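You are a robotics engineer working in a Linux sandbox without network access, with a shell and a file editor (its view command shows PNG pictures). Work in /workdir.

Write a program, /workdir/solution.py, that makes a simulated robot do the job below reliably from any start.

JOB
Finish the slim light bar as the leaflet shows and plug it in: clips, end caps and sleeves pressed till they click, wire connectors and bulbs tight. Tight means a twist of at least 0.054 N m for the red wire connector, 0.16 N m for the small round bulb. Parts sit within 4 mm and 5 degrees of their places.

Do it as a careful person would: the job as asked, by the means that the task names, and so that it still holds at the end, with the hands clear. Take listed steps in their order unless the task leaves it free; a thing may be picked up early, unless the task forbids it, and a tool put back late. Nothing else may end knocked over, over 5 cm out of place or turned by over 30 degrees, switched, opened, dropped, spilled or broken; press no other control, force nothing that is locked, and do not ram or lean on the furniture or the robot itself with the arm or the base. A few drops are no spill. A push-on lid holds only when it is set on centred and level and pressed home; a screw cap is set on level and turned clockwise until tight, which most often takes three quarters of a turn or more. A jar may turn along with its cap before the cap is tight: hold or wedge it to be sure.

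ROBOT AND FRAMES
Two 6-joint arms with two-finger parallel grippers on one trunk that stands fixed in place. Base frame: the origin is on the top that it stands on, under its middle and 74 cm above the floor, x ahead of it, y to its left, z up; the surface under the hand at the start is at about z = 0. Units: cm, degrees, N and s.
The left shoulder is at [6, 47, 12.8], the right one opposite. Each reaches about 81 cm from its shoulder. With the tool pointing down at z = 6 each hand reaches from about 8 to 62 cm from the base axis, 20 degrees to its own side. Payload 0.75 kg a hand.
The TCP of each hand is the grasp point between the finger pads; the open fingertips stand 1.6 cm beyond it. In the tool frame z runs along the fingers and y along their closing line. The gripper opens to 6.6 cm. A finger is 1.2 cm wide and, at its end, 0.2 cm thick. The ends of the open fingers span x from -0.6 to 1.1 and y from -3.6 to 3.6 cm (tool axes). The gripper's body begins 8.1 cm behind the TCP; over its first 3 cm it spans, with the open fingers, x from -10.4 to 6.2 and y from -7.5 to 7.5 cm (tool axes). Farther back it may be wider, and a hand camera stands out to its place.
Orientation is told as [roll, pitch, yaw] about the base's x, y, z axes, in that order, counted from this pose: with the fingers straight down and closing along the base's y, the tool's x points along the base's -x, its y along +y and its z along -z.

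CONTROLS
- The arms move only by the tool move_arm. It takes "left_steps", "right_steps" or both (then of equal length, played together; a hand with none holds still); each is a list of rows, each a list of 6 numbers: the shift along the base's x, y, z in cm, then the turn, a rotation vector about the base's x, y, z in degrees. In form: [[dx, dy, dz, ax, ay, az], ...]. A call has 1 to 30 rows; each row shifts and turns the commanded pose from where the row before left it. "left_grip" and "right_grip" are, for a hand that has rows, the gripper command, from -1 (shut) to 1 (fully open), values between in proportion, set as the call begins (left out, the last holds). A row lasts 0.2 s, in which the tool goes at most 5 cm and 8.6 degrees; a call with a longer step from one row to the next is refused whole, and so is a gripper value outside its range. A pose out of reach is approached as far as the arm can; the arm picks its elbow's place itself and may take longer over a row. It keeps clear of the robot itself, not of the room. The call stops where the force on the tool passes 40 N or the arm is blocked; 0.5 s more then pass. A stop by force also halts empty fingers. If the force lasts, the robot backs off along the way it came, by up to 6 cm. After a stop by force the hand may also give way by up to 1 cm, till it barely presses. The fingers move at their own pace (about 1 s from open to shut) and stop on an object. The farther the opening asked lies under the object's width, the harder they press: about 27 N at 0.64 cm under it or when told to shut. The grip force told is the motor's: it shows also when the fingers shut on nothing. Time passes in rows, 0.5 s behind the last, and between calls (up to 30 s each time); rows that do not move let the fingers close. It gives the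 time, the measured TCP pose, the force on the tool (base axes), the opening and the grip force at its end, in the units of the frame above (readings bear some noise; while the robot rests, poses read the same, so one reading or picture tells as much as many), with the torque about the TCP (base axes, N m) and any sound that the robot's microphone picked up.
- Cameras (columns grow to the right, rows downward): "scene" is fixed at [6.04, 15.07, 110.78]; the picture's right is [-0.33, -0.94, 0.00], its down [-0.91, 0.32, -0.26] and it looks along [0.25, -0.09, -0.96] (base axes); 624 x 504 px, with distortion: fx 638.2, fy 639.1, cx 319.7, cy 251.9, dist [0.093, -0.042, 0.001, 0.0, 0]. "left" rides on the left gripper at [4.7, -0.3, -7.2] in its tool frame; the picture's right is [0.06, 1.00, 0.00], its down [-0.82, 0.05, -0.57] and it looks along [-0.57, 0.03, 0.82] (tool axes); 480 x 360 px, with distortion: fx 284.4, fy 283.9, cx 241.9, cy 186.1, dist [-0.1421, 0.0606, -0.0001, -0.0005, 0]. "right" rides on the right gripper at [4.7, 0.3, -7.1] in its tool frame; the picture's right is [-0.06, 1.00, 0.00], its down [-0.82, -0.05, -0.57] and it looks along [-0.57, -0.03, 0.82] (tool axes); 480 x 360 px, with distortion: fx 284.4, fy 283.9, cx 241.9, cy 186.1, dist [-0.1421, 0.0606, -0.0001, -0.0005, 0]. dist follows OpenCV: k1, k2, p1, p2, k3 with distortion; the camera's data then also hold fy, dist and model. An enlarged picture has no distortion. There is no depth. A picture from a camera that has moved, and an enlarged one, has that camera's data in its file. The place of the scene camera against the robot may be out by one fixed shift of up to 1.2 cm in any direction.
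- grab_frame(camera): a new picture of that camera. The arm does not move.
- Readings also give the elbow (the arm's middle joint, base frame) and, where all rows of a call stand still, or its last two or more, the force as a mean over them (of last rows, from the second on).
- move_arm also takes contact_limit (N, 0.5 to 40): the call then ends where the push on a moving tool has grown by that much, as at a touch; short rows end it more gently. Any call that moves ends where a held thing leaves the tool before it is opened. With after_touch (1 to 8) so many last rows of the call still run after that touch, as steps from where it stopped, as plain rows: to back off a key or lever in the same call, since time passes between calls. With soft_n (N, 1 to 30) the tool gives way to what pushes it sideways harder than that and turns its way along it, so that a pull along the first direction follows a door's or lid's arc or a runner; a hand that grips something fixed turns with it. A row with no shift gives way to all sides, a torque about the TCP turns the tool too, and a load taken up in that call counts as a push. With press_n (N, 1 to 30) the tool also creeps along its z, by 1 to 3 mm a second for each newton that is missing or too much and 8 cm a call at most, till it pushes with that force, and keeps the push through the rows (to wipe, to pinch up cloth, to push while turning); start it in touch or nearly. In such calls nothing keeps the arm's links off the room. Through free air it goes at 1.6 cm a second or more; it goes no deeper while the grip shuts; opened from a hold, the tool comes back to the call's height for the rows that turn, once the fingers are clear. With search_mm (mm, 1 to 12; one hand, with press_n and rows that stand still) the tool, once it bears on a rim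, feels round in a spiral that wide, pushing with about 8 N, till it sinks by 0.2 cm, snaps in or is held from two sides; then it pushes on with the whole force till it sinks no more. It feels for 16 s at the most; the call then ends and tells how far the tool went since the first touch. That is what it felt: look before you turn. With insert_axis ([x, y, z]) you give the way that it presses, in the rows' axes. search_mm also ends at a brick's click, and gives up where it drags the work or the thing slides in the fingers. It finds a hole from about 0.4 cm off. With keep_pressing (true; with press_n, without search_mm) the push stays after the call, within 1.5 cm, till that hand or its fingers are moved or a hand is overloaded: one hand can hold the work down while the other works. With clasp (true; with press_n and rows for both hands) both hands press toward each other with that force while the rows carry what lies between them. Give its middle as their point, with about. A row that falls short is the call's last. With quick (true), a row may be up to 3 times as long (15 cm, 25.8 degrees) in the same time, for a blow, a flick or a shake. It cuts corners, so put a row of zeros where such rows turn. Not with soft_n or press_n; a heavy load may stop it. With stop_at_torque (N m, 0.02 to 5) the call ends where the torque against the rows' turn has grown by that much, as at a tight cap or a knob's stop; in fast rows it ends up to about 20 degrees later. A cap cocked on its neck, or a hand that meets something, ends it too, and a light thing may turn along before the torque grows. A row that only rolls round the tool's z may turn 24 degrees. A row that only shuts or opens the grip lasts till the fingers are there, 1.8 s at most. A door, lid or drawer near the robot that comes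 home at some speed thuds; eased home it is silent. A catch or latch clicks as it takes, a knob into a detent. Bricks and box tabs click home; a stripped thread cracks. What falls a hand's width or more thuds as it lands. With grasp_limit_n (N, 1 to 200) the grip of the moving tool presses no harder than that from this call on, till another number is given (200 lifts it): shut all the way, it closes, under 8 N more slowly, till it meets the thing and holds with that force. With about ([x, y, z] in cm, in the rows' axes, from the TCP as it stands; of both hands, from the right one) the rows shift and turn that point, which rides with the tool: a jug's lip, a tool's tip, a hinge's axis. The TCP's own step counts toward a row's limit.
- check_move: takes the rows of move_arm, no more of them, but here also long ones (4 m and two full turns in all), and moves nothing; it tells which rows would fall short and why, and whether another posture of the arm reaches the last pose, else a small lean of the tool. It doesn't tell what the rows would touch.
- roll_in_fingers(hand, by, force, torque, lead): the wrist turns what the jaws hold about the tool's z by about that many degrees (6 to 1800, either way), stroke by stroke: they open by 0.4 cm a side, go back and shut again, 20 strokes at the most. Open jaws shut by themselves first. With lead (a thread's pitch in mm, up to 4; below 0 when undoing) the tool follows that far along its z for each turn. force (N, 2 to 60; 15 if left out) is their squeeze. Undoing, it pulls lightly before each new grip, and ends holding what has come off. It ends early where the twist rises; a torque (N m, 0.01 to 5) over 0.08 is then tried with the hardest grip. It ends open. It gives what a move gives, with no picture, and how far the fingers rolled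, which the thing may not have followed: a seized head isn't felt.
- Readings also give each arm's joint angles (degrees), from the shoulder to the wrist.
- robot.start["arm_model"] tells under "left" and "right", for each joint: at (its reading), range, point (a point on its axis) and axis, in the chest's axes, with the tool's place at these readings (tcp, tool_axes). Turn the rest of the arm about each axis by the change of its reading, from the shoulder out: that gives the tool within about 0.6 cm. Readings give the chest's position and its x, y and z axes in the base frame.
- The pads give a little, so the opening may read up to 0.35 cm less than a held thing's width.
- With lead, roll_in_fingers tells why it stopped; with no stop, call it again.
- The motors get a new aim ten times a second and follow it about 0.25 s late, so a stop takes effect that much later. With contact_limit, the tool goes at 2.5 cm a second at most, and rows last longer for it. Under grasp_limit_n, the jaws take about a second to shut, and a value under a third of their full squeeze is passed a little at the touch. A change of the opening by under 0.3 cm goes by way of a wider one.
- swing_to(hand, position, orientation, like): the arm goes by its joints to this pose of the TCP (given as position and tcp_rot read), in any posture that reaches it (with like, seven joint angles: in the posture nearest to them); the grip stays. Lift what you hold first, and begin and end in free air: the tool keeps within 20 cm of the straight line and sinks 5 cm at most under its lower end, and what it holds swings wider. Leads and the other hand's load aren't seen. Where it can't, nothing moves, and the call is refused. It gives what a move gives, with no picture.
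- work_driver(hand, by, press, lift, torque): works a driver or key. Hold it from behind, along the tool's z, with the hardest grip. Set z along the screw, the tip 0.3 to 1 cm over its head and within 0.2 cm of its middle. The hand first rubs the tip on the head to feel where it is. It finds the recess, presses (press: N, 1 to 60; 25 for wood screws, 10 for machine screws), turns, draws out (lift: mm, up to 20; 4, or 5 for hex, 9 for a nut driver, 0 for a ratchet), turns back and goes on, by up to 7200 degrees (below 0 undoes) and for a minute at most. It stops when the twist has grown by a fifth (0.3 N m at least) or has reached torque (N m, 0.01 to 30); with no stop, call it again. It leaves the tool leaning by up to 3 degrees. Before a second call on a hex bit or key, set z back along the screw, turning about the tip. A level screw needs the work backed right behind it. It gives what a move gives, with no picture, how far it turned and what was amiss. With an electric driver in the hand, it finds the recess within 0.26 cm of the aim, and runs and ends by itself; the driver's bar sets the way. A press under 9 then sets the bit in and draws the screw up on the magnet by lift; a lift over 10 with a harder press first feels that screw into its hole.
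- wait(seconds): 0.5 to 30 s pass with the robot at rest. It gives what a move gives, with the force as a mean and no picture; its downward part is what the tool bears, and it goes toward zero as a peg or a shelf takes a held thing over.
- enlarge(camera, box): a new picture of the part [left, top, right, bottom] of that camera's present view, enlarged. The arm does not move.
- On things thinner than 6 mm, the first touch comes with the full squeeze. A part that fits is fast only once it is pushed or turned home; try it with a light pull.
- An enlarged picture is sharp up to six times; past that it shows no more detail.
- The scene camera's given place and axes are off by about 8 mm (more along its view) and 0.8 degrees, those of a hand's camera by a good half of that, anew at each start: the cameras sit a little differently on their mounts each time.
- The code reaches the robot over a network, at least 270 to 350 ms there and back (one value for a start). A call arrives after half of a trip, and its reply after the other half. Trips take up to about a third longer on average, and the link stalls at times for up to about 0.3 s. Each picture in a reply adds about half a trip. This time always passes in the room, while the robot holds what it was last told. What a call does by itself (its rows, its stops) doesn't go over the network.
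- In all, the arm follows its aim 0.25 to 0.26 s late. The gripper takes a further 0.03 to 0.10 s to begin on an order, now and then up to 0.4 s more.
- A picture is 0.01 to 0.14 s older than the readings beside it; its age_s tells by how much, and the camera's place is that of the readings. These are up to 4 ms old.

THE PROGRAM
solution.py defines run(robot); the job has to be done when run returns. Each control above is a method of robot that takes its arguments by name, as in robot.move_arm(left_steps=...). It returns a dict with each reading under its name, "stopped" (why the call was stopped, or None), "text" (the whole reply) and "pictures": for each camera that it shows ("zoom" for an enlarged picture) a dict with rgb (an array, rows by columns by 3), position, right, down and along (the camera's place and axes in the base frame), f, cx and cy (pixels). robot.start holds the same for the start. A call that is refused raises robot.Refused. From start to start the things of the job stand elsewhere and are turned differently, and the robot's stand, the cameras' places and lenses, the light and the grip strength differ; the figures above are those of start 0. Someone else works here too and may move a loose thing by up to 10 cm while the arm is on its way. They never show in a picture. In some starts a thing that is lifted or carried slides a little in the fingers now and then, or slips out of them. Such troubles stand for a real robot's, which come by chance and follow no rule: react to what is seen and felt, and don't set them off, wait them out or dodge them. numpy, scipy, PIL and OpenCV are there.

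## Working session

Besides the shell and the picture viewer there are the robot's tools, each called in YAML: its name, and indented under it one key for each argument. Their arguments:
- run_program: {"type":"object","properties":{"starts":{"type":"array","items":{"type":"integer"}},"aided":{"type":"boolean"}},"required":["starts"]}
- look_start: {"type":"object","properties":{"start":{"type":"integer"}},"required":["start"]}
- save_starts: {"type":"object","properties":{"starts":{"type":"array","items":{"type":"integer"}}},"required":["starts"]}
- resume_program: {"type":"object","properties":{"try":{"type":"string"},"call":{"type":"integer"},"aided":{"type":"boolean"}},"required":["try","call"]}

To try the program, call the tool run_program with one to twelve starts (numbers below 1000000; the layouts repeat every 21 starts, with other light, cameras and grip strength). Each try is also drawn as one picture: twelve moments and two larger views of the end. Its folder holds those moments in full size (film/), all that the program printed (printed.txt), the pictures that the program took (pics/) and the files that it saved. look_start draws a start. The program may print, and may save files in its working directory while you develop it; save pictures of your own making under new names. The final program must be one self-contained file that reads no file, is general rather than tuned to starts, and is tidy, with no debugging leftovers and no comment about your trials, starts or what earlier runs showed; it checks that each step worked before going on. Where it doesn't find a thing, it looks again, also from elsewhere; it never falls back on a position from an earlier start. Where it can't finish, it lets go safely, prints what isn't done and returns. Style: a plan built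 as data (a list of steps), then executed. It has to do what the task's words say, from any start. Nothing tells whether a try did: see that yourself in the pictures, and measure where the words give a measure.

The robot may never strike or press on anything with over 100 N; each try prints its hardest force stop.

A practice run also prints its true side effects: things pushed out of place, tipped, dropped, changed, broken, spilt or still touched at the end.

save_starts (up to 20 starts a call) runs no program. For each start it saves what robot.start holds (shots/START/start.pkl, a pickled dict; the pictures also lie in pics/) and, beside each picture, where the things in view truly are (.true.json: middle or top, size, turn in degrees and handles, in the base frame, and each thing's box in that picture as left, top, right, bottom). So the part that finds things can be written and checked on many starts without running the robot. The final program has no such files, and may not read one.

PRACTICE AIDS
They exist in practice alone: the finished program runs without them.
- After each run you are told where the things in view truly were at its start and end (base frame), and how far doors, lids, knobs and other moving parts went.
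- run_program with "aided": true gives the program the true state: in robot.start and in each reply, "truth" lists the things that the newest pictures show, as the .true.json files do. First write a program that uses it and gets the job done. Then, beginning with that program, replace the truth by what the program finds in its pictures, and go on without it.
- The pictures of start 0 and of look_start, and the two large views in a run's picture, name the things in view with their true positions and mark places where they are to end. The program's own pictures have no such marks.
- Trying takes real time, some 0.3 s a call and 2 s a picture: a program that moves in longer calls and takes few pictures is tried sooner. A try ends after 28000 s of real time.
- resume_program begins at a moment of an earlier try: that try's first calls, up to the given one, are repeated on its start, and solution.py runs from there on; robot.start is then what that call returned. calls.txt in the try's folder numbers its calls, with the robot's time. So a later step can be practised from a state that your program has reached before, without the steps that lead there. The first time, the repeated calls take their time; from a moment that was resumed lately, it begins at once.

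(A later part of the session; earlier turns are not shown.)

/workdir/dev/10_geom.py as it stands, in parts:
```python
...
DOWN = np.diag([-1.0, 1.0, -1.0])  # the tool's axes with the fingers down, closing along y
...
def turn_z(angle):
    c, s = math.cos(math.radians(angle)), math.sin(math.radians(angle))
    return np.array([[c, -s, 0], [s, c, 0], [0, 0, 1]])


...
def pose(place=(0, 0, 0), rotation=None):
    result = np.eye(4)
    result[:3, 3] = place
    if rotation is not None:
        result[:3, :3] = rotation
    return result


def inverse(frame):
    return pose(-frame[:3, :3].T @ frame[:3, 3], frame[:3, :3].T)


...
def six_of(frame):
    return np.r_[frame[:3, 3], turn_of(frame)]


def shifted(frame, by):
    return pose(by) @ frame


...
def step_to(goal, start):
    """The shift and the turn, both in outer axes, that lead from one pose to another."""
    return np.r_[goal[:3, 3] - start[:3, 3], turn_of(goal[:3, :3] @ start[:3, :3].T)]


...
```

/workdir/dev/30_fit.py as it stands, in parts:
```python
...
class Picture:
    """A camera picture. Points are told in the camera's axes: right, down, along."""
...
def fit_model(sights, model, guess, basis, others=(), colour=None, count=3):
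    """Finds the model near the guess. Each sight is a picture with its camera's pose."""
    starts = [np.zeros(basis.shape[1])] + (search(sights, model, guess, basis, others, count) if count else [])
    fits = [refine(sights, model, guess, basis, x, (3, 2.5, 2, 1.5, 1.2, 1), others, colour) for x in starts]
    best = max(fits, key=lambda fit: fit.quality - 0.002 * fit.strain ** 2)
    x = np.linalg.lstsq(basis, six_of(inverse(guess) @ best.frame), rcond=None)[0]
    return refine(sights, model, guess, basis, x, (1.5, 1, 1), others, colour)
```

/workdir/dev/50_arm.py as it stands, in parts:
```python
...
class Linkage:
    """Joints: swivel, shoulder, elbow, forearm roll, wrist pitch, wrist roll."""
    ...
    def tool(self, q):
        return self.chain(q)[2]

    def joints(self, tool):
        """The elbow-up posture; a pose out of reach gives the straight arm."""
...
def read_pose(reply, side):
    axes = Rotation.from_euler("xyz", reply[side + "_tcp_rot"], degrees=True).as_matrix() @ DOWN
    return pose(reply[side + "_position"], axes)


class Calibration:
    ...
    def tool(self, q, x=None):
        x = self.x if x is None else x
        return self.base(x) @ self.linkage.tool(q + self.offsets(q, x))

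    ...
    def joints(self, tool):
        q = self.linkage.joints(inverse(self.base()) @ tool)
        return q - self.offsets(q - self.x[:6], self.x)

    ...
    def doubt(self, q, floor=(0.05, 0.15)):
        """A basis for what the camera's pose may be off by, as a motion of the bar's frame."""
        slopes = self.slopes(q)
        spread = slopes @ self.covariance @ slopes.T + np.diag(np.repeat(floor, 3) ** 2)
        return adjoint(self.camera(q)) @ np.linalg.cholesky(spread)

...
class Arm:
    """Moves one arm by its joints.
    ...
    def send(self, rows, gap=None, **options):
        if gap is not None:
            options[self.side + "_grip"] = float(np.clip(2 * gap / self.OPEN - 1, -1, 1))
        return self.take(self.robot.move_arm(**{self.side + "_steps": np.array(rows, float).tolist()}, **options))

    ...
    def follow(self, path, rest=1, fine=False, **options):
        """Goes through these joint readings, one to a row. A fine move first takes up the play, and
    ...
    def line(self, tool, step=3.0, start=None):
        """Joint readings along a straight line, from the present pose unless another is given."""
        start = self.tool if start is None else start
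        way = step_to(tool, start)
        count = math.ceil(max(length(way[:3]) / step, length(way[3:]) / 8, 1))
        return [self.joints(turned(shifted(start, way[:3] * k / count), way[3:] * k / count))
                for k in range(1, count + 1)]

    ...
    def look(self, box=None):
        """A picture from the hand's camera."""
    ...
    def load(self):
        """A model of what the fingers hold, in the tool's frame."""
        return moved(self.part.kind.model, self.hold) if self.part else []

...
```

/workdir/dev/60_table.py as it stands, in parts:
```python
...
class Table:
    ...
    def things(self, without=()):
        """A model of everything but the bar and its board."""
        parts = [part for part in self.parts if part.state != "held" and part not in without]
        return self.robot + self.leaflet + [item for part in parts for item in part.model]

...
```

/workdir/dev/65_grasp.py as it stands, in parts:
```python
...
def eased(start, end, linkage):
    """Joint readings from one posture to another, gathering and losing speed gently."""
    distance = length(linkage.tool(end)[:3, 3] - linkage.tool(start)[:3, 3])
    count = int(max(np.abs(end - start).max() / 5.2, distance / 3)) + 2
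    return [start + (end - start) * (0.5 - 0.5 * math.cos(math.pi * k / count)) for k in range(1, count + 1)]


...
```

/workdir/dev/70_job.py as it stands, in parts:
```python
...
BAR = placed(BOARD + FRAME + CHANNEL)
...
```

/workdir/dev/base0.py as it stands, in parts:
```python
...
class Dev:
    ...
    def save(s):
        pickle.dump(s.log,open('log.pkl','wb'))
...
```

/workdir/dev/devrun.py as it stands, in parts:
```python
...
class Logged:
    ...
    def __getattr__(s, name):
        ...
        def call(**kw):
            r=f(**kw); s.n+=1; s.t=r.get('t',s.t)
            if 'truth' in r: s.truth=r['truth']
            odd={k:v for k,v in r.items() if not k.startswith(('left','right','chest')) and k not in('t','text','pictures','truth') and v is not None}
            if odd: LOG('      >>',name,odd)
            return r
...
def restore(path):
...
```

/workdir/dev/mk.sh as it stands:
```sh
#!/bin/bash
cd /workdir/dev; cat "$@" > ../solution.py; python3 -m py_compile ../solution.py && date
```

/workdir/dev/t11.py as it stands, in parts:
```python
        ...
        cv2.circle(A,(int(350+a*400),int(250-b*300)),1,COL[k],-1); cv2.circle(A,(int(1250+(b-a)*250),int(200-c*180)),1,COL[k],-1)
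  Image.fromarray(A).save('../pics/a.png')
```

View /workdir/pics/a.png

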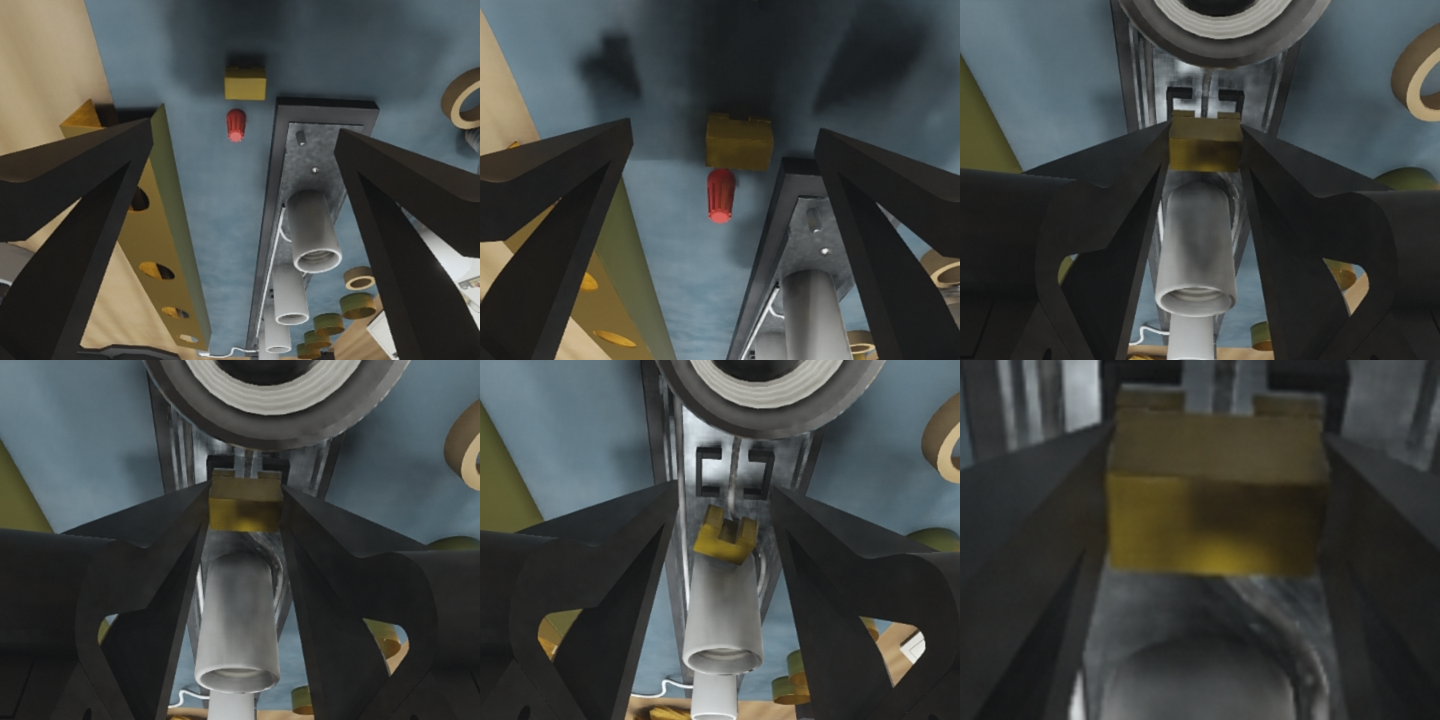

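```bash
cd /workdir/dev; sed -i "s/('t','text','pictures','truth')/('t','text','pictures','truth','taken')/" devrun.py; cat > e8.py <<'E'
def run(robot):
    robot=Logged(robot); a=Arm(robot,'left'); L=a.linkage; rec=[]
    aim=L.tool(a.q)
    def cmd(qs,tag=''):
        nonlocal aim
        rows=[]
        for q in qs:
            t=L.tool(q); rows.append(step_to(t,aim)); aim=t
        t0=robot.t; a.send(rows); rec.append((tag,t0,robot.t,np.array(qs),a.q.copy(),a.force.copy()))
    S=np.array([0.18,1,0.5,0.15,0.2,0.2]); S[3]=0
    for place in ((36,5,14),(25,30,12)):
        q0=L.joints(pose(place,turn_z(-60)@DOWN)); c=q0-3*S
        cmd(eased(a.q,c,L),'go')
        for k in range(6): c=c+S; cmd([c],'up')
        for k in range(5): cmd([c],'hold')
        for k in range(6): c=c+0.1*S; cmd([c],'up.1')
        for k in range(24): c=c-0.15*S; cmd([c],'down.15')
        for k in range(5): cmd([c],'hold')
        for k in range(24): c=c+0.15*S; cmd([c],'up.15')
        c=c-S
        for k in range(4): cmd([c],'relaxed')
        for d in (1.1,1.2,1.4,-1.1,-1.2,-1.4,-2,2,-1.2,1.2):
            cmd([c+d*S]*4+[c],'pulse%.1f'%d); cmd([c],'relaxed')
    pickle.dump(rec,open('rec.pkl','wb'))
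E
./mk.sh [0-9]*.py devrun.py e8.py
```

```text
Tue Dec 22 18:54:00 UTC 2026
```

run_program:
  starts: [0]

```text
start 0: the program ran to its end; ended at 229 s after 190 calls; force stops 0; side effects: none; picture: runs/012_start0/film.png
truly, at the start (base frame, cm): brass cover middle [22.2, 0.8, 2.2], turned 91.0 degrees; yellow cord clip middle [18.5, 34.2, 1.0], turned 158.0 degrees; red wire connector middle [15.9, 13.4, 1.2], turned -175.0 degrees; black end cap middle [42.7, 33.4, 2.7], turned 101.0 degrees; yellow cord clip middle [30.3, 26.0, 1.9], turned -90.0 degrees; red wire connector middle [29.8, 23.0, 2.1], turned 94.0 degrees; brass sleeve middle [48.2, -7.4, 2.0], turned -109.0 degrees; small round bulb middle [43.3, 40.5, 4.0], turned -109.0 degrees; brass sleeve middle [45.8, -15.2, 2.0], turned -90.0 degrees; small round bulb middle [48.0, 23.2, 4.9], turned -160.0 degrees; brass sleeve middle [45.8, -23.5, 2.0], turned -90.0 degrees; small round bulb middle [46.7, 14.3, 4.9], turned 106.0 degrees; brass sleeve middle [45.8, -31.8, 2.0], turned -90.0 degrees; small round bulb middle [49.2, 5.2, 4.9], turned -11.0 degrees; light bar plug middle [23.6, -32.9, 1.7], turned 180.0 degrees; light bar kit board middle [36.3, -3.5, 1.2], turned -90.0 degrees
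truly, at the end (base frame, cm): brass cover middle [22.2, 0.8, 2.2], turned 91.0 degrees; yellow cord clip middle [18.5, 34.2, 1.0], turned 158.0 degrees; red wire connector middle [15.9, 13.4, 1.2], turned -175.0 degrees; black end cap middle [42.7, 33.4, 2.7], turned 101.0 degrees; yellow cord clip middle [30.3, 26.0, 1.9], turned -90.0 degrees; red wire connector middle [29.8, 23.0, 2.1], turned 94.0 degrees; brass sleeve middle [48.2, -7.4, 2.0], turned -109.0 degrees; small round bulb middle [43.3, 40.5, 4.0], turned -109.0 degrees; brass sleeve middle [45.8, -15.2, 2.0], turned -90.0 degrees; small round bulb middle [48.0, 23.2, 4.9], turned -160.0 degrees; brass sleeve middle [45.8, -23.5, 2.0], turned -90.0 degrees; small round bulb middle [46.7, 14.3, 4.9], turned 106.0 degrees; brass sleeve middle [45.8, -31.8, 2.0], turned -90.0 degrees; small round bulb middle [49.2, 5.2, 4.9], turned -11.0 degrees; light bar plug middle [23.6, -32.9, 1.7], turned 180.0 degrees; slim light bar middle [35.8, -5.9, 4.4], turned -90.0 degrees
```

```bash
cd /workdir/dev; python3 - <<'E'
import pickle,numpy as np,matplotlib
matplotlib.use('Agg'); import matplotlib.pyplot as plt
R=pickle.load(open('../runs/012_start0/rec.pkl','rb'))
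fig,ax=plt.subplots(5,2,figsize=(18,14))
for k,part in enumerate((R[1:95],R[96:])):
    t=np.array([r[2] for r in part]); c=np.array([r[3][-1] for r in part]); c0=np.array([r[3][0] for r in part]); q=np.array([r[4] for r in part])
    for i,j in enumerate((0,1,2,4,5)):
        ax[i,k].plot(t,c[:,j]-c[10,j],'.-'); ax[i,k].plot(t,c0[:,j]-c[10,j],'g.'); ax[i,k].plot(t,q[:,j]-c[10,j],'r.-'); ax[i,k].grid(); ax[i,k].set_title('joint %d'%j)
plt.tight_layout(); plt.savefig('../pics/a.png',dpi=85)
E
```

```text
Traceback (most recent call last):
  File "<stdin>", line 1, in <module>
ModuleNotFoundError: No module named 'matplotlib'
```

View /workdir/pics/a.png

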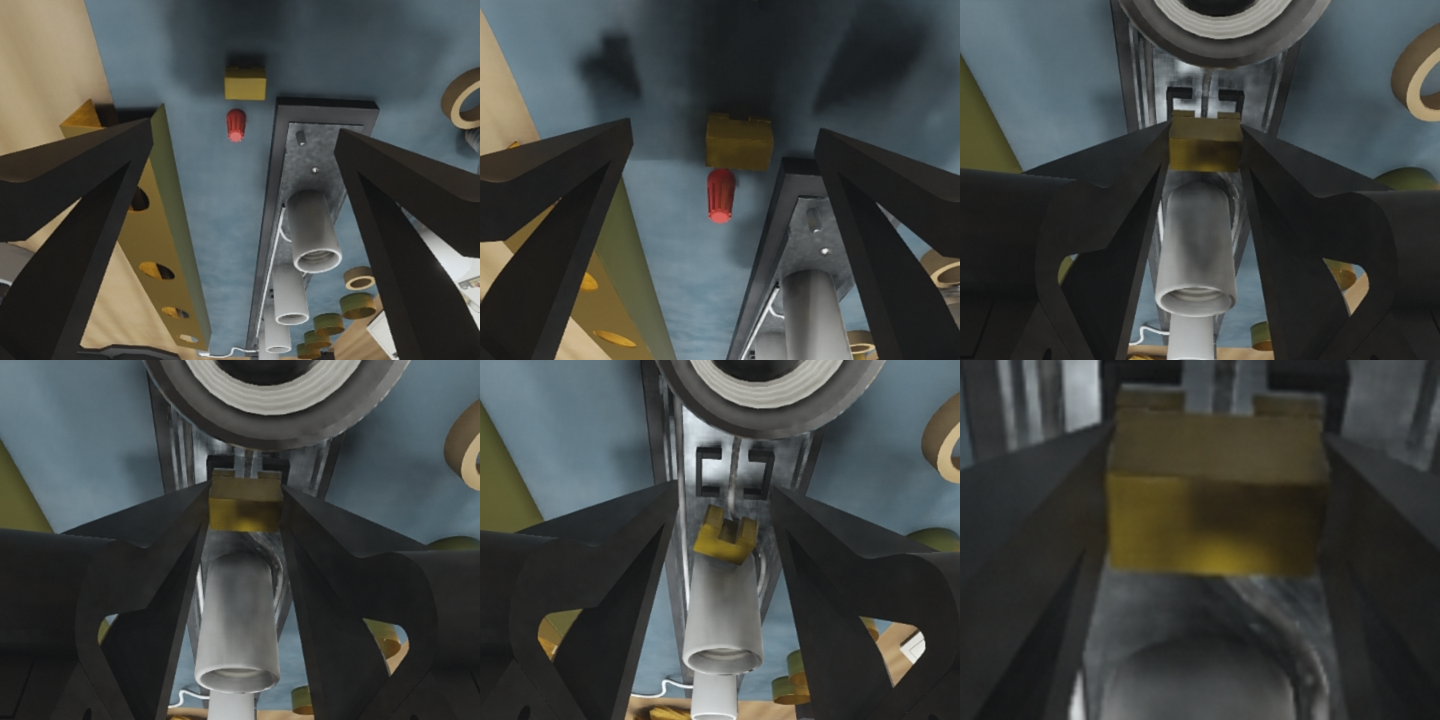

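```bash
cd /workdir/dev; cat > plot.py <<'E'
import cv2,numpy as np
from PIL import Image
def panel(series,w=750,h=220,title=''):
    im=np.full((h,w,3),255,np.uint8); xs=np.concatenate([s[0] for s in series]); ys=np.concatenate([s[1] for s in series])
    x0,x1,y0,y1=xs.min(),xs.max(),ys.min(),ys.max()+1e-9
    f=lambda x,y:(int(40+(x-x0)/(x1-x0)*(w-50)),int(h-10-(y-y0)/(y1-y0)*(h-25)))
    st=10**np.floor(np.log10((y1-y0)/3)); st*=5 if (y1-y0)/st>25 else 2 if (y1-y0)/st>12 else 1
    for y in np.arange(np.ceil(y0/st)*st,y1,st): cv2.line(im,f(x0,y),f(x1,y),(220,220,220)); cv2.putText(im,'%.2f'%y,(0,f(x0,y)[1]+3),0,0.35,(0,0,0))
    for x,y,col,ln in series:
        for i in range(len(x)):
            cv2.circle(im,f(x[i],y[i]),2,col,-1)
            if ln and i: cv2.line(im,f(x[i-1],y[i-1]),f(x[i],y[i]),col,1,cv2.LINE_AA)
    cv2.putText(im,title,(60,12),0,0.45,(0,0,0)); return im
def show(rows): Image.fromarray(np.vstack([np.hstack(r) for r in rows])).save('/workdir/pics/a.png')
E
python3 - <<'E'
import pickle,numpy as np
from plot import *
R=pickle.load(open('../runs/012_start0/rec.pkl','rb'))
cols=[]
for k,part in enumerate((R[3:95],R[98:])):
    t=np.array([r[2] for r in part]); c=np.array([r[3][-1] for r in part]); c0=np.array([r[3][0] for r in part]); q=np.array([r[4] for r in part])
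    cols.append([panel([(t,c[:,j]-c[8,j],(0,0,255),1),(t,c0[:,j]-c[8,j],(0,160,0),0),(t,q[:,j]-c[8,j],(255,0,0),1)],title='j%d'%j) for j in (0,1,2,4,5)])
show(list(zip(*cols)))
E
```

```text
(no output)
```

View /workdir/pics/a.png

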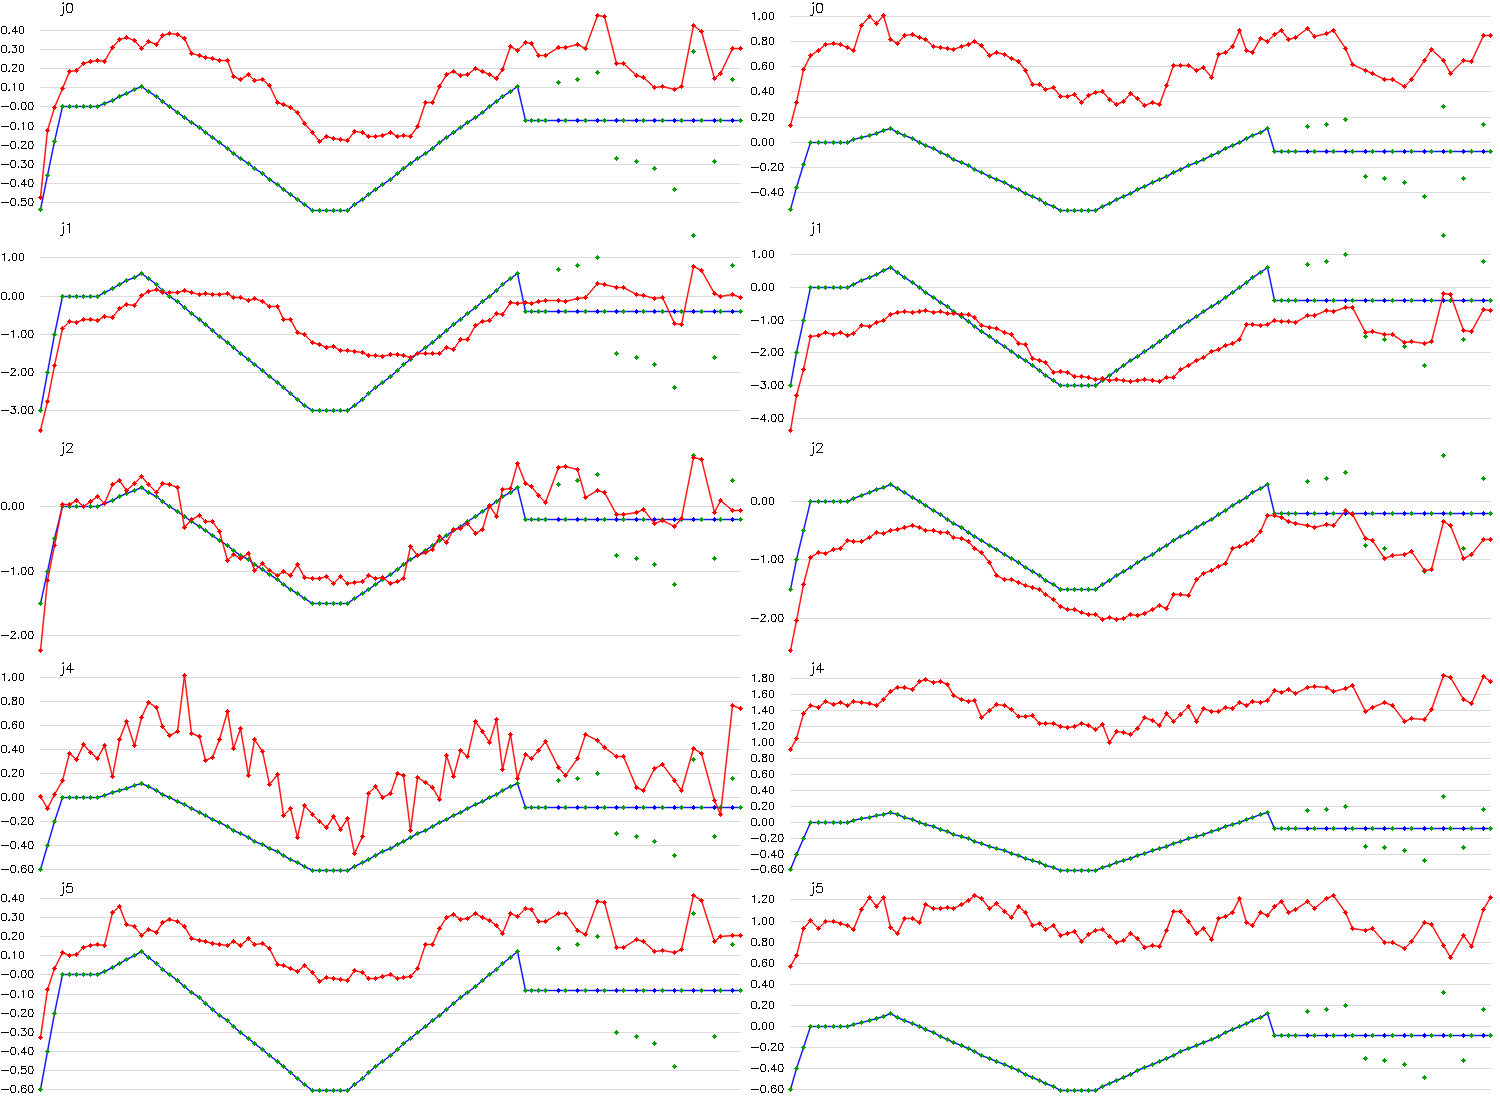

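```bash
cd /workdir/dev; cat > e9.py <<'E'
def run(robot):
    robot=Logged(robot); w=restore('/workdir/runs/011_start0/cp_a.pkl'); a=w.arms[0]; rec=[]
    a.follow(a.line(shifted(a.tool,5*Z),1.5),3)
    def step(rows,tag):
        r=a.send(rows); q1=a.q.copy(); p=a.look(); f=fit_model([(p,p.camera)],BAR,np.eye(4),a.calibration.doubt(a.q,(0.15,0.3)),w.table.things(),count=0)
        rec.append(dict(tag=tag,t=robot.t,rows=np.array(rows),q=q1,qp=a.q.copy(),ja=r['left_joint angles'],read=a.calibration.tool(q1),cam=a.tool,seen=inverse(f.frame)@a.tool,quality=f.quality))
    for k in range(6): step([np.zeros(6)],'hold')
    for k in range(14): step([[0.03,0,0,0,0,0]],'x+')
    for k in range(4): step([np.zeros(6)],'hold')
    for k in range(10): step([[0.001,0,0,0,0,0]],'tiny')
    for k in range(10): step([[0.2*(-1)**k,0,0,0,0,0]],'zig')
    for k in range(4): step([np.zeros(6)]*5,'hold5')
    pickle.dump(rec,open('rec.pkl','wb'))
E
./mk.sh [0-9]*.py devrun.py e9.py
```

```text
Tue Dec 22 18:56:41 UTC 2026
```

resume_program:
  try: "011_start0"
  call: 53

```text
start 0: the program ran to its end; ended at 224 s after 97 calls; force stops 0; side effects: vb clip1 is still touched; picture: runs/013_start0/film.png
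truly, at the start (base frame, cm): brass cover middle [22.2, 0.8, 2.2], turned 91.0 degrees; yellow cord clip middle [18.5, 34.2, 1.0], turned 158.0 degrees; red wire connector middle [15.9, 13.4, 1.2], turned -175.0 degrees; black end cap middle [42.7, 33.4, 2.7], turned 101.0 degrees; yellow cord clip middle [30.3, 26.0, 1.9], turned -90.0 degrees; red wire connector middle [29.8, 23.0, 2.1], turned 94.0 degrees; brass sleeve middle [48.2, -7.4, 2.0], turned -109.0 degrees; small round bulb middle [43.3, 40.5, 4.0], turned -109.0 degrees; brass sleeve middle [45.8, -15.2, 2.0], turned -90.0 degrees; small round bulb middle [48.0, 23.2, 4.9], turned -160.0 degrees; brass sleeve middle [45.8, -23.5, 2.0], turned -90.0 degrees; small round bulb middle [46.7, 14.3, 4.9], turned 106.0 degrees; brass sleeve middle [45.8, -31.8, 2.0], turned -90.0 degrees; small round bulb middle [49.2, 5.2, 4.9], turned -11.0 degrees; light bar plug middle [23.6, -32.9, 1.7], turned 180.0 degrees; light bar kit board middle [36.3, -3.5, 1.2], turned -90.0 degrees
truly, at the end (base frame, cm): brass cover middle [22.2, 0.8, 2.2], turned 91.0 degrees; red wire connector middle [15.9, 13.4, 1.2], turned -175.0 degrees; black end cap middle [42.7, 33.4, 2.7], turned 101.0 degrees; yellow cord clip middle [36.2, -1.6, 10.5], turned -90.0 degrees; black end cap middle [50.4, -37.6, 2.7], turned 65.0 degrees; brass sleeve middle [48.2, -7.4, 2.0], turned -109.0 degrees; small round bulb middle [43.3, 40.5, 4.0], turned -109.0 degrees; brass sleeve middle [45.8, -15.2, 2.0], turned -90.0 degrees; small round bulb middle [48.0, 23.2, 4.9], turned -160.0 degrees; brass sleeve middle [45.8, -23.5, 2.0], turned -90.0 degrees; small round bulb middle [46.7, 14.3, 4.9], turned 106.0 degrees; brass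 sleeve middle [45.8, -31.8, 2.0], turned -90.0 degrees; small round bulb middle [49.2, 5.2, 4.9], turned -11.0 degrees; light bar plug middle [23.6, -32.9, 1.7], turned 180.0 degrees; slim light bar middle [35.8, -5.9, 4.4], turned -90.0 degrees; light bar kit board middle [36.3, -3.5, 1.2], turned -90.0 degrees
```

```bash
cd /workdir/dev; python3 - <<'E'
exec(open('dv.py').read())
R=pickle.load(open('../runs/013_start0/rec.pkl','rb'))
r0=R[0]
for r in R:
    print('%-5s'%r['tag'],'read',step_to(r['read'],r0['read'])[:3],'cam-read',step_to(r['cam'],r['read'])[:3],'seen',step_to(r['seen'],r0['seen']),'ja',np.delete(np.array(r['ja'])-r0['ja'],2).round(1))
E
```

```text
hold  read [0. 0. 0.] cam-read [-0.01 -0.12  0.05] seen [0. 0. 0. 0. 0. 0.] ja [0. 0. 0. 0. 0. 0.]
hold  read [ 0.01 -0.03  0.11] cam-read [-0.01 -0.11  0.04] seen [ 0.02 -0.02  0.11 -0.15 -0.07  0.01] ja [ 0.  -0.1 -0.1  0.   0.   0. ]
hold  read [ 0.07 -0.02  0.22] cam-read [-0.06 -0.16  0.04] seen [ 0.04 -0.04  0.23 -0.23 -0.15  0.01] ja [ 0.  -0.2 -0.2  0.   0.1  0. ]
hold  read [ 0.07 -0.07  0.33] cam-read [-0.02 -0.1   0.02] seen [ 0.05 -0.05  0.32 -0.29 -0.21  0.02] ja [ 0.  -0.2 -0.2  0.   0.1  0. ]
hold  read [ 0.06 -0.06  0.38] cam-read [-0.   -0.11  0.04] seen [ 0.06 -0.06  0.4  -0.35 -0.26  0.01] ja [ 0.  -0.3 -0.3  0.   0.1  0. ]
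hold  read [ 0.06 -0.08  0.46] cam-read [ 0.01 -0.1   0.05] seen [ 0.07 -0.07  0.48 -0.42 -0.33  0.03] ja [ 0.  -0.3 -0.3  0.   0.1  0. ]
x+    read [ 0.06 -0.04  0.55] cam-read [-0.   -0.12  0.03] seen [ 0.04 -0.02  0.54 -0.33 -0.27  0.  ] ja [ 0.  -0.4 -0.4  0.   0.3  0. ]
x+    read [ 0.07 -0.05  0.65] cam-read [-0.01 -0.11  0.01] seen [ 0.07 -0.03  0.64 -0.44 -0.31  0.01] ja [ 0.  -0.4 -0.5  0.   0.3  0. ]
x+    read [ 0.08 -0.07  0.69] cam-read [ 0.01 -0.1   0.05] seen [ 0.08 -0.04  0.71 -0.51 -0.37  0.02] ja [ 0.  -0.5 -0.5  0.   0.3  0. ]
x+    read [ 0.1  -0.07  0.78] cam-read [ 0.03 -0.11  0.03] seen [ 0.1  -0.05  0.78 -0.56 -0.42  0.03] ja [ 0.  -0.5 -0.6  0.   0.3  0. ]
x+    read [ 0.18 -0.02  0.84] cam-read [-0.   -0.12  0.03] seen [ 0.18 -0.    0.85 -0.58 -0.42  0.1 ] ja [-0.1 -0.6 -0.6 -0.1  0.4  0. ]
x+    read [ 0.2  -0.03  0.93] cam-read [ 0.   -0.11  0.05] seen [ 0.2  -0.02  0.94 -0.67 -0.49  0.13] ja [-0.1 -0.6 -0.7 -0.1  0.4  0. ]
x+    read [ 0.23 -0.06  1.08] cam-read [ 0.02 -0.12  0.06] seen [ 0.24 -0.04  1.09 -0.8  -0.56  0.12] ja [-0.1 -0.6 -0.9 -0.1  0.6  0. ]
x+    read [ 0.28 -0.07  1.17] cam-read [ 0.01 -0.12  0.04] seen [ 0.28 -0.06  1.17 -0.89 -0.61  0.12] ja [-0.2 -0.7 -1.  -0.1  0.6  0. ]
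x+    read [ 0.28 -0.09  1.25] cam-read [ 0.03 -0.12  0.05] seen [ 0.3  -0.07  1.25 -0.96 -0.66  0.14] ja [-0.2 -0.7 -1.1 -0.1  0.6  0. ]
x+    read [ 0.35 -0.11  1.3 ] cam-read [-0.01 -0.12  0.05] seen [ 0.32 -0.08  1.3  -1.03 -0.71  0.16] ja [-0.2 -0.7 -1.2 -0.1  0.6  0. ]
x+    read [ 0.37 -0.12  1.35] cam-read [-0.05 -0.12  0.03] seen [ 0.34 -0.09  1.35 -1.1  -0.75  0.17] ja [-0.2 -0.7 -1.3 -0.1  0.7  0. ]
x+    read [ 0.38 -0.1   1.4 ] cam-read [-0.01 -0.12  0.03] seen [ 0.39 -0.07  1.39 -1.14 -0.76  0.2 ] ja [-0.2 -0.7 -1.3 -0.1  0.7  0. ]
x+    read [ 0.4  -0.1   1.44] cam-read [-0.01 -0.11  0.01] seen [ 0.41 -0.07  1.43 -1.19 -0.78  0.21] ja [-0.3 -0.7 -1.4 -0.1  0.7  0. ]
x+    read [ 0.45 -0.08  1.47] cam-read [ 0.   -0.12  0.01] seen [ 0.46 -0.06  1.46 -1.21 -0.81  0.24] ja [-0.3 -0.7 -1.4 -0.1  0.7  0. ]
hold  read [ 0.47 -0.08  1.51] cam-read [-0.03 -0.11  0.01] seen [ 0.48 -0.05  1.49 -1.28 -0.83  0.26] ja [-0.3 -0.8 -1.4 -0.1  0.7  0. ]
hold  read [ 0.5  -0.11  1.54] cam-read [-0.03 -0.08  0.01] seen [ 0.49 -0.06  1.53 -1.29 -0.86  0.27] ja [-0.3 -0.8 -1.5 -0.1  0.7  0. ]
hold  read [ 0.52 -0.11  1.57] cam-read [-0.04 -0.09  0.  ] seen [ 0.51 -0.05  1.55 -1.32 -0.87  0.27] ja [-0.4 -0.8 -1.5 -0.1  0.7  0. ]
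hold  read [ 0.53 -0.11  1.59] cam-read [-0.02 -0.08  0.02] seen [ 0.52 -0.05  1.58 -1.36 -0.88  0.27] ja [-0.4 -0.8 -1.5 -0.1  0.7  0. ]
tiny  read [ 0.52 -0.09  1.58] cam-read [ 0.01 -0.09  0.05] seen [ 0.53 -0.05  1.6  -1.38 -0.89  0.3 ] ja [-0.4 -0.8 -1.6 -0.1  0.7  0. ]
tiny  read [ 0.53 -0.09  1.6 ] cam-read [ 0.01 -0.09  0.05] seen [ 0.54 -0.05  1.61 -1.38 -0.91  0.3 ] ja [-0.4 -0.8 -1.6  0.   0.8  0. ]
tiny  read [ 0.54 -0.08  1.61] cam-read [-0.   -0.09  0.05] seen [ 0.55 -0.04  1.63 -1.39 -0.9   0.31] ja [-0.4 -0.8 -1.6  0.   0.8  0. ]
tiny  read [ 0.55 -0.08  1.63] cam-read [ 0.01 -0.11  0.04] seen [ 0.55 -0.04  1.64 -1.38 -0.91  0.32] ja [-0.4 -0.8 -1.6  0.   0.8  0. ]
tiny  read [ 0.57 -0.06  1.65] cam-read [-0.01 -0.13  0.03] seen [ 0.56 -0.04  1.65 -1.4  -0.91  0.31] ja [-0.4 -0.8 -1.6  0.   0.8  0. ]
tiny  read [ 0.58 -0.06  1.66] cam-read [-0.01 -0.13  0.03] seen [ 0.57 -0.04  1.67 -1.41 -0.91  0.32] ja [-0.4 -0.8 -1.6  0.   0.8  0. ]
tiny  read [ 0.59 -0.06  1.69] cam-read [-0.01 -0.14  0.03] seen [ 0.58 -0.05  1.69 -1.43 -0.95  0.31] ja [-0.4 -0.8 -1.7  0.   0.8  0. ]
tiny  read [ 0.58 -0.09  1.72] cam-read [ 0.02 -0.11  0.02] seen [ 0.59 -0.05  1.72 -1.46 -0.96  0.31] ja [-0.4 -0.8 -1.7  0.   0.8  0. ]
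tiny  read [ 0.59 -0.09  1.75] cam-read [ 0.01 -0.12  0.01] seen [ 0.59 -0.05  1.74 -1.48 -0.97  0.33] ja [-0.4 -0.8 -1.7  0.   0.8  0. ]
tiny  read [ 0.59 -0.1   1.76] cam-read [ 0.02 -0.11  0.01] seen [ 0.6  -0.06  1.76 -1.49 -0.98  0.32] ja [-0.4 -0.8 -1.8  0.   0.8  0. ]
zig   read [ 0.65 -0.05  1.79] cam-read [ 0.01 -0.09  0.03] seen [ 0.65 -0.01  1.78 -1.47 -0.96  0.25] ja [-0.5 -0.8 -1.8  0.   0.9 -0.1]
zig   read [ 0.68 -0.06  1.82] cam-read [-0.01 -0.09  0.02] seen [ 0.67 -0.02  1.81 -1.48 -0.95  0.26] ja [-0.5 -0.8 -1.9  0.   0.9 -0.1]
zig   read [ 0.67 -0.06  1.85] cam-read [-0.   -0.09  0.05] seen [ 0.67 -0.01  1.88 -1.45 -0.95  0.25] ja [-0.5 -0.8 -2.   0.   1.1 -0.1]
zig   read [ 0.69 -0.07  1.89] cam-read [-0.   -0.09  0.02] seen [ 0.68 -0.02  1.89 -1.48 -0.95  0.25] ja [-0.5 -0.8 -2.1  0.   1.1 -0.1]
zig   read [ 0.69 -0.06  1.87] cam-read [ 0.   -0.09  0.04] seen [ 0.69 -0.02  1.89 -1.49 -0.97  0.26] ja [-0.5 -0.8 -2.   0.   1.1 -0.1]
zig   read [ 0.71 -0.07  1.88] cam-read [-0.02 -0.08 -0.02] seen [ 0.69 -0.01  1.84 -1.47 -0.95  0.26] ja [-0.5 -0.8 -2.1  0.   1.1 -0.1]
zig   read [ 0.68 -0.05  1.82] cam-read [ 0.01 -0.09  0.03] seen [ 0.68 -0.    1.83 -1.45 -0.94  0.27] ja [-0.5 -0.8 -1.9  0.   1.  -0.1]
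zig   read [ 0.69 -0.05  1.83] cam-read [-0.   -0.09  0.03] seen [ 0.69 -0.    1.84 -1.46 -0.95  0.27] ja [-0.5 -0.8 -2.   0.   1.  -0.1]
zig   read [ 0.69 -0.05  1.83] cam-read [ 0.   -0.09  0.04] seen [ 0.69 -0.    1.84 -1.47 -0.95  0.26] ja [-0.5 -0.8 -1.9  0.   1.  -0.1]
zig   read [ 0.7  -0.05  1.85] cam-read [ 0.   -0.09  0.02] seen [ 0.69 -0.    1.84 -1.48 -0.96  0.26] ja [-0.5 -0.8 -2.   0.   1.  -0.1]
hold5 read [ 0.69 -0.05  1.82] cam-read [-0.   -0.09  0.04] seen [ 0.68 -0.    1.83 -1.46 -0.95  0.27] ja [-0.5 -0.8 -1.9  0.   1.  -0.1]
hold5 read [ 0.69 -0.06  1.85] cam-read [-0.01 -0.09  0.03] seen [ 0.68 -0.01  1.86 -1.49 -0.96  0.25] ja [-0.5 -0.8 -2.   0.   1.  -0.1]
hold5 read [ 0.68 -0.07  1.86] cam-read [-0.   -0.1   0.03] seen [ 0.67 -0.03  1.87 -1.5  -0.97  0.25] ja [-0.5 -0.8 -2.   0.   1.  -0.1]
hold5 read [ 0.68 -0.08  1.87] cam-read [-0.01 -0.1   0.03] seen [ 0.67 -0.03  1.88 -1.52 -0.98  0.24] ja [-0.5 -0.8 -2.   0.   1.  -0.1]
```

```bash
cd /workdir/dev; python3 - <<'E'
exec(open('dv.py').read())
L=pickle.load(open('../runs/010_start1/log.pkl','rb'))
st=L[0]['r']; side='left'
K=Linkage(st['arm_model'][side],np.array(st['chest position']))
print({k:v for k,v in st['pictures'][side].items() if k!='rgb'})
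m0=inverse(read_pose(st,side))@Picture(st['pictures'][side]).told
last=st
def ja(r):
    j=r[side+'_joint angles']; return np.array([-j[0],j[1],j[3],j[4],j[5],j[6]])
print(K.joints(read_pose(st,side)),st[side+'_joint angles'],K.upper,K.fore,K.hand)
for e in L[1:]:
    r=e['r']
    if side+'_position' in r: last=r
    elif side in r.get('pictures',{}):
        m=inverse(read_pose(last,side))@Picture(r['pictures'][side]).told
        print(six_of(m@inverse(m0)), K.joints(read_pose(last,side))-ja(last), K.joints(Picture(r['pictures'][side]).told@inverse(m0))-ja(last))
R=pickle.load(open('../runs/013_start0/rec.pkl','rb'))
for r in R[::3]:
    j=r['ja']; j=np.array([-j[0],j[1],j[3],j[4],j[5],j[6]]); print(r['q']-j, r['qp']-j, step_to(r['read'],r['seen']), step_to(r['cam'],r['seen']))
E
```

```text
{'position': array([24.37,  0.98, 30.  ]), 'right': array([-0.06,  1.  ,  0.01]), 'down': array([0.82, 0.04, 0.57]), 'along': array([ 0.57,  0.04, -0.82]), 'f': 284.4, 'cx': 241.9, 'cy': 186.1, 'fy': 283.9, 'dist': array([-0.14,  0.06, -0.  , -0.  ,  0.  ]), 'model': 'radial', 'age_s': 0.052}
[-63.31  37.72  33.     0.1  110.13 -63.27] [63.3, 37.9, 0.0, 32.7, 0.0, 110.3, 63.2] 30.590995407145545 29.99196392369129 19.97218565906095
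[ 0.01 -0.05 -0.01 -0.07  0.02 -0.1 ] [  -0.05   -0.1     0.07    0.67   -0.   -162.37] [  -0.07    0.15   -0.36    0.66    0.24 -162.5 ]
[-0.    0.01  0.02 -0.1  -0.03 -0.  ] [  -0.07   -0.05    0.12   -2.03   -0.08 -107.74] [  -0.1    -0.04    0.15   -1.94   -0.06 -107.75]
[-0.01  0.02 -0.01 -0.04 -0.01 -0.08] [ -0.08  -0.09   0.21  -1.17  -0.16 -67.85] [ -0.06  -0.07   0.17  -1.13  -0.12 -67.9 ]
[ 0.15  0.07 -0.02 -0.02 -0.07 -0.09] [  0.07  -0.23   0.31  -2.25  -0.12 185.61] [  0.31   0.01  -0.08  -2.33   0.02 185.72]
[ 0.19  0.01 -0.01 -0.02 -0.09 -0.05] [  0.02  -0.03   0.08  -0.2   -0.02 245.89] [  0.27   0.26  -0.35  -0.29   0.16 246.06]
[ 0.13 -0.05  0.02 -0.04 -0.07 -0.06] [ -0.    -0.    -0.03  -0.05   0.09 277.18] [  0.24   0.13  -0.16  -0.14   0.1  277.32]
[ 0.06  0.1   0.01 -0.04 -0.   -0.03] [ 0.   -0.09  0.16  1.62 -0.15 -4.47] [ 0.1  -0.23  0.42  1.67 -0.26 -4.4 ]
[-0.03 -0.01  0.02 -0.   -0.04 -0.1 ] [  -0.01   -0.01   -0.07    0.24    0.08 -162.88] [   0.01    0.06   -0.17    0.28    0.1  -162.95]
[-0.02 -0.03  0.03 -0.02  0.03 -0.09] [  -0.02   -0.04    0.07    0.07   -0.   -161.28] [   0.      0.07   -0.09    0.03    0.06 -161.34]
[ 0.07  0.08 -0.03  0.02 -0.06 -0.07] [-0.04 -0.07  0.19 -3.95 -0.16 68.54] [ 0.09 -0.16  0.28 -3.99 -0.2  68.59]
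[ 0.03  0.13  0.01 -0.04 -0.   -0.05] [-0.04 -0.11  0.21  1.52 -0.14 27.08] [ 0.14 -0.1   0.21  1.56 -0.17 27.2 ]
[-0.02  0.01  0.01 -0.01 -0.04 -0.04] [  -0.01    0.04    0.07    1.88    0.01 -120.72] [   0.01    0.04    0.09    1.92   -0.02 -120.75]
[ 0.1   0.1   0.01 -0.02 -0.04 -0.04] [ 0.02 -0.05  0.06 -1.66 -0.08 35.98] [ 0.34 -0.21  0.2  -1.65 -0.1  36.26]
[ 0.01  0.05 -0.02 -0.01 -0.02 -0.04] [  0.03  -0.05   0.08   1.22  -0.12 -18.86] [  0.1   -0.1    0.11   1.24  -0.13 -18.84]
[ 0.16 -0.02 -0.   -0.07 -0.09 -0.07] [  0.02   0.01   0.13  -1.68  -0.1  173.17] [  0.82  -0.12   0.2   -1.75  -0.08 173.91]
[ -0.    -0.07  -0.04 -15.02   0.09  68.94] [ -0.06   0.15  -0.54 -15.07   0.33  68.86] [ 0.04  0.15 -0.02 -0.04  0.07  0.04] [ 0.03  0.03  0.04 -0.1   0.11  0.04]
[  0.02  -0.    -0.2  -15.01   0.12  68.9 ] [ -0.03   0.17  -0.54 -15.08   0.24  68.88] [ 0.06  0.13 -0.   -0.05  0.08  0.06] [ 0.04  0.03  0.01 -0.12  0.12  0.02]
[  0.02  -0.04   0.01 -15.     0.01  68.97] [ -0.03   0.28  -0.62 -15.06   0.37  68.84] [ 0.05  0.13 -0.01 -0.11  0.04 -0.  ] [ 0.05  0.    0.02 -0.11  0.14  0.04]
[  0.01  -0.1    0.09 -14.94   0.02  68.92] [  0.01   0.26  -0.61 -15.04   0.43  68.85] [ 0.04  0.13 -0.01 -0.08 -0.    0.01] [ 0.06  0.01  0.02 -0.09  0.13  0.03]
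[  0.04  -0.09  -0.   -14.86  -0.02  68.89] [  0.02   0.23  -0.68 -14.93   0.35  68.85] [ 0.03  0.12 -0.03 -0.04  0.03  0.05] [ 0.05  0.01  0.03 -0.07  0.11  0.03]
[ -0.     0.    -0.08 -14.8    0.09  68.89] [ -0.03   0.29  -0.7  -14.94   0.44  68.85] [ 0.07  0.13 -0.01 -0.   -0.01  0.05] [ 0.06  0.01  0.04 -0.06  0.13  0.03]
[ -0.01  -0.11   0.09 -14.93  -0.02  68.99] [ -0.07   0.17  -0.45 -14.95   0.25  68.86] [ 0.03  0.12 -0.   -0.04  0.06  0.  ] [ 0.03  0.01  0.01 -0.03  0.11  0.03]
[  0.05   0.01  -0.04 -14.89   0.03  68.92] [ -0.     0.21  -0.41 -14.94   0.26  68.89] [ 0.05  0.1   0.   -0.04  0.04  0.06] [ 0.01  0.01  0.01 -0.03  0.12  0.01]
[ -0.05  -0.06   0.12 -14.81  -0.    68.9 ] [ -0.04   0.18  -0.41 -14.95   0.3   68.9 ] [ 0.03  0.11 -0.03  0.05 -0.04  0.06] [ 0.03  0.02  0.02 -0.01  0.1   0.03]
[  0.01  -0.12   0.14 -14.97  -0.14  68.96] [ -0.02   0.25  -0.6  -15.05   0.33  68.91] [ 0.03  0.12 -0.03 -0.05 -0.02  0.04] [ 0.04  0.    0.01 -0.01  0.11  0.01]
[  0.05  -0.11   0.1  -14.98  -0.01  69.  ] [ -0.     0.24  -0.58 -15.05   0.36  68.91] [ 0.05  0.14 -0.02  0.    0.03  0.05] [ 0.04  0.    0.02 -0.01  0.13  0.03]
[  0.05  -0.1    0.07 -15.03   0.03  68.99] [  0.01   0.23  -0.54 -15.05   0.34  68.91] [ 0.03  0.11 -0.02 -0.04  0.05  0.04] [ 0.05 -0.   -0.01 -0.03  0.1   0.03]
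[  0.03   0.02  -0.13 -15.     0.11  69.22] [  0.     0.22  -0.56 -15.07   0.33  69.16] [ 0.04  0.1  -0.04  0.02  0.02  0.01] [ 0.04  0.01  0.01 -0.04  0.08  0.02]
[  0.05  -0.03   0.01 -14.98  -0.02  69.24] [  0.02   0.25  -0.44 -15.08   0.27  69.16] [ 0.06  0.09  0.03 -0.06 -0.07  0.02] [ 0.04  0.01  0.01 -0.03  0.09  0.03]
[  0.08  -0.05  -0.05 -15.07   0.03  69.29] [  0.03   0.22  -0.62 -15.08   0.37  69.16] [ 0.04  0.1  -0.03 -0.06  0.03 -0.01] [ 0.04  0.01  0.01 -0.03  0.09  0.03]
[  0.04  -0.08   0.07 -14.98  -0.02  69.24] [  0.01   0.21  -0.52 -15.08   0.36  69.17] [ 0.05  0.11 -0.02 -0.04 -0.06  0.03] [ 0.04  0.01  0.01 -0.03  0.09  0.03]
```

```bash
cd /workdir/dev; python3 - <<'E'
exec(open('dv.py').read())
from plot import *
st=pickle.load(open('../shots/0/start.pkl','rb')); K=Linkage(st['arm_model']['left'],np.array(st['chest position']))
R=pickle.load(open('../runs/012_start0/rec.pkl','rb'))
cols=[]
for k,part in enumerate((R[5:95],R[100:])):
    t=np.array([r[2] for r in part]); c=[K.tool(r[3][-1]) for r in part]; q=[K.tool(r[4]) for r in part]; ref=c[4]; Rz=turn_z(part[0][4][0])
    f=lambda T:(step_to(T,ref).reshape(2,3)@Rz).ravel()
    c=np.array([f(T) for T in c]); q=np.array([f(T) for T in q])
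    cols.append([panel([(t,c[:,j]-c[4,j],(0,0,255),1),(t,q[:,j]-q[4,j],(255,0,0),1)],title=n,h=190) for j,n in enumerate('radial tangent z rot_r rot_t rot_z'.split())])
show(list(zip(*cols)))
E
```

```text
(no output)
```

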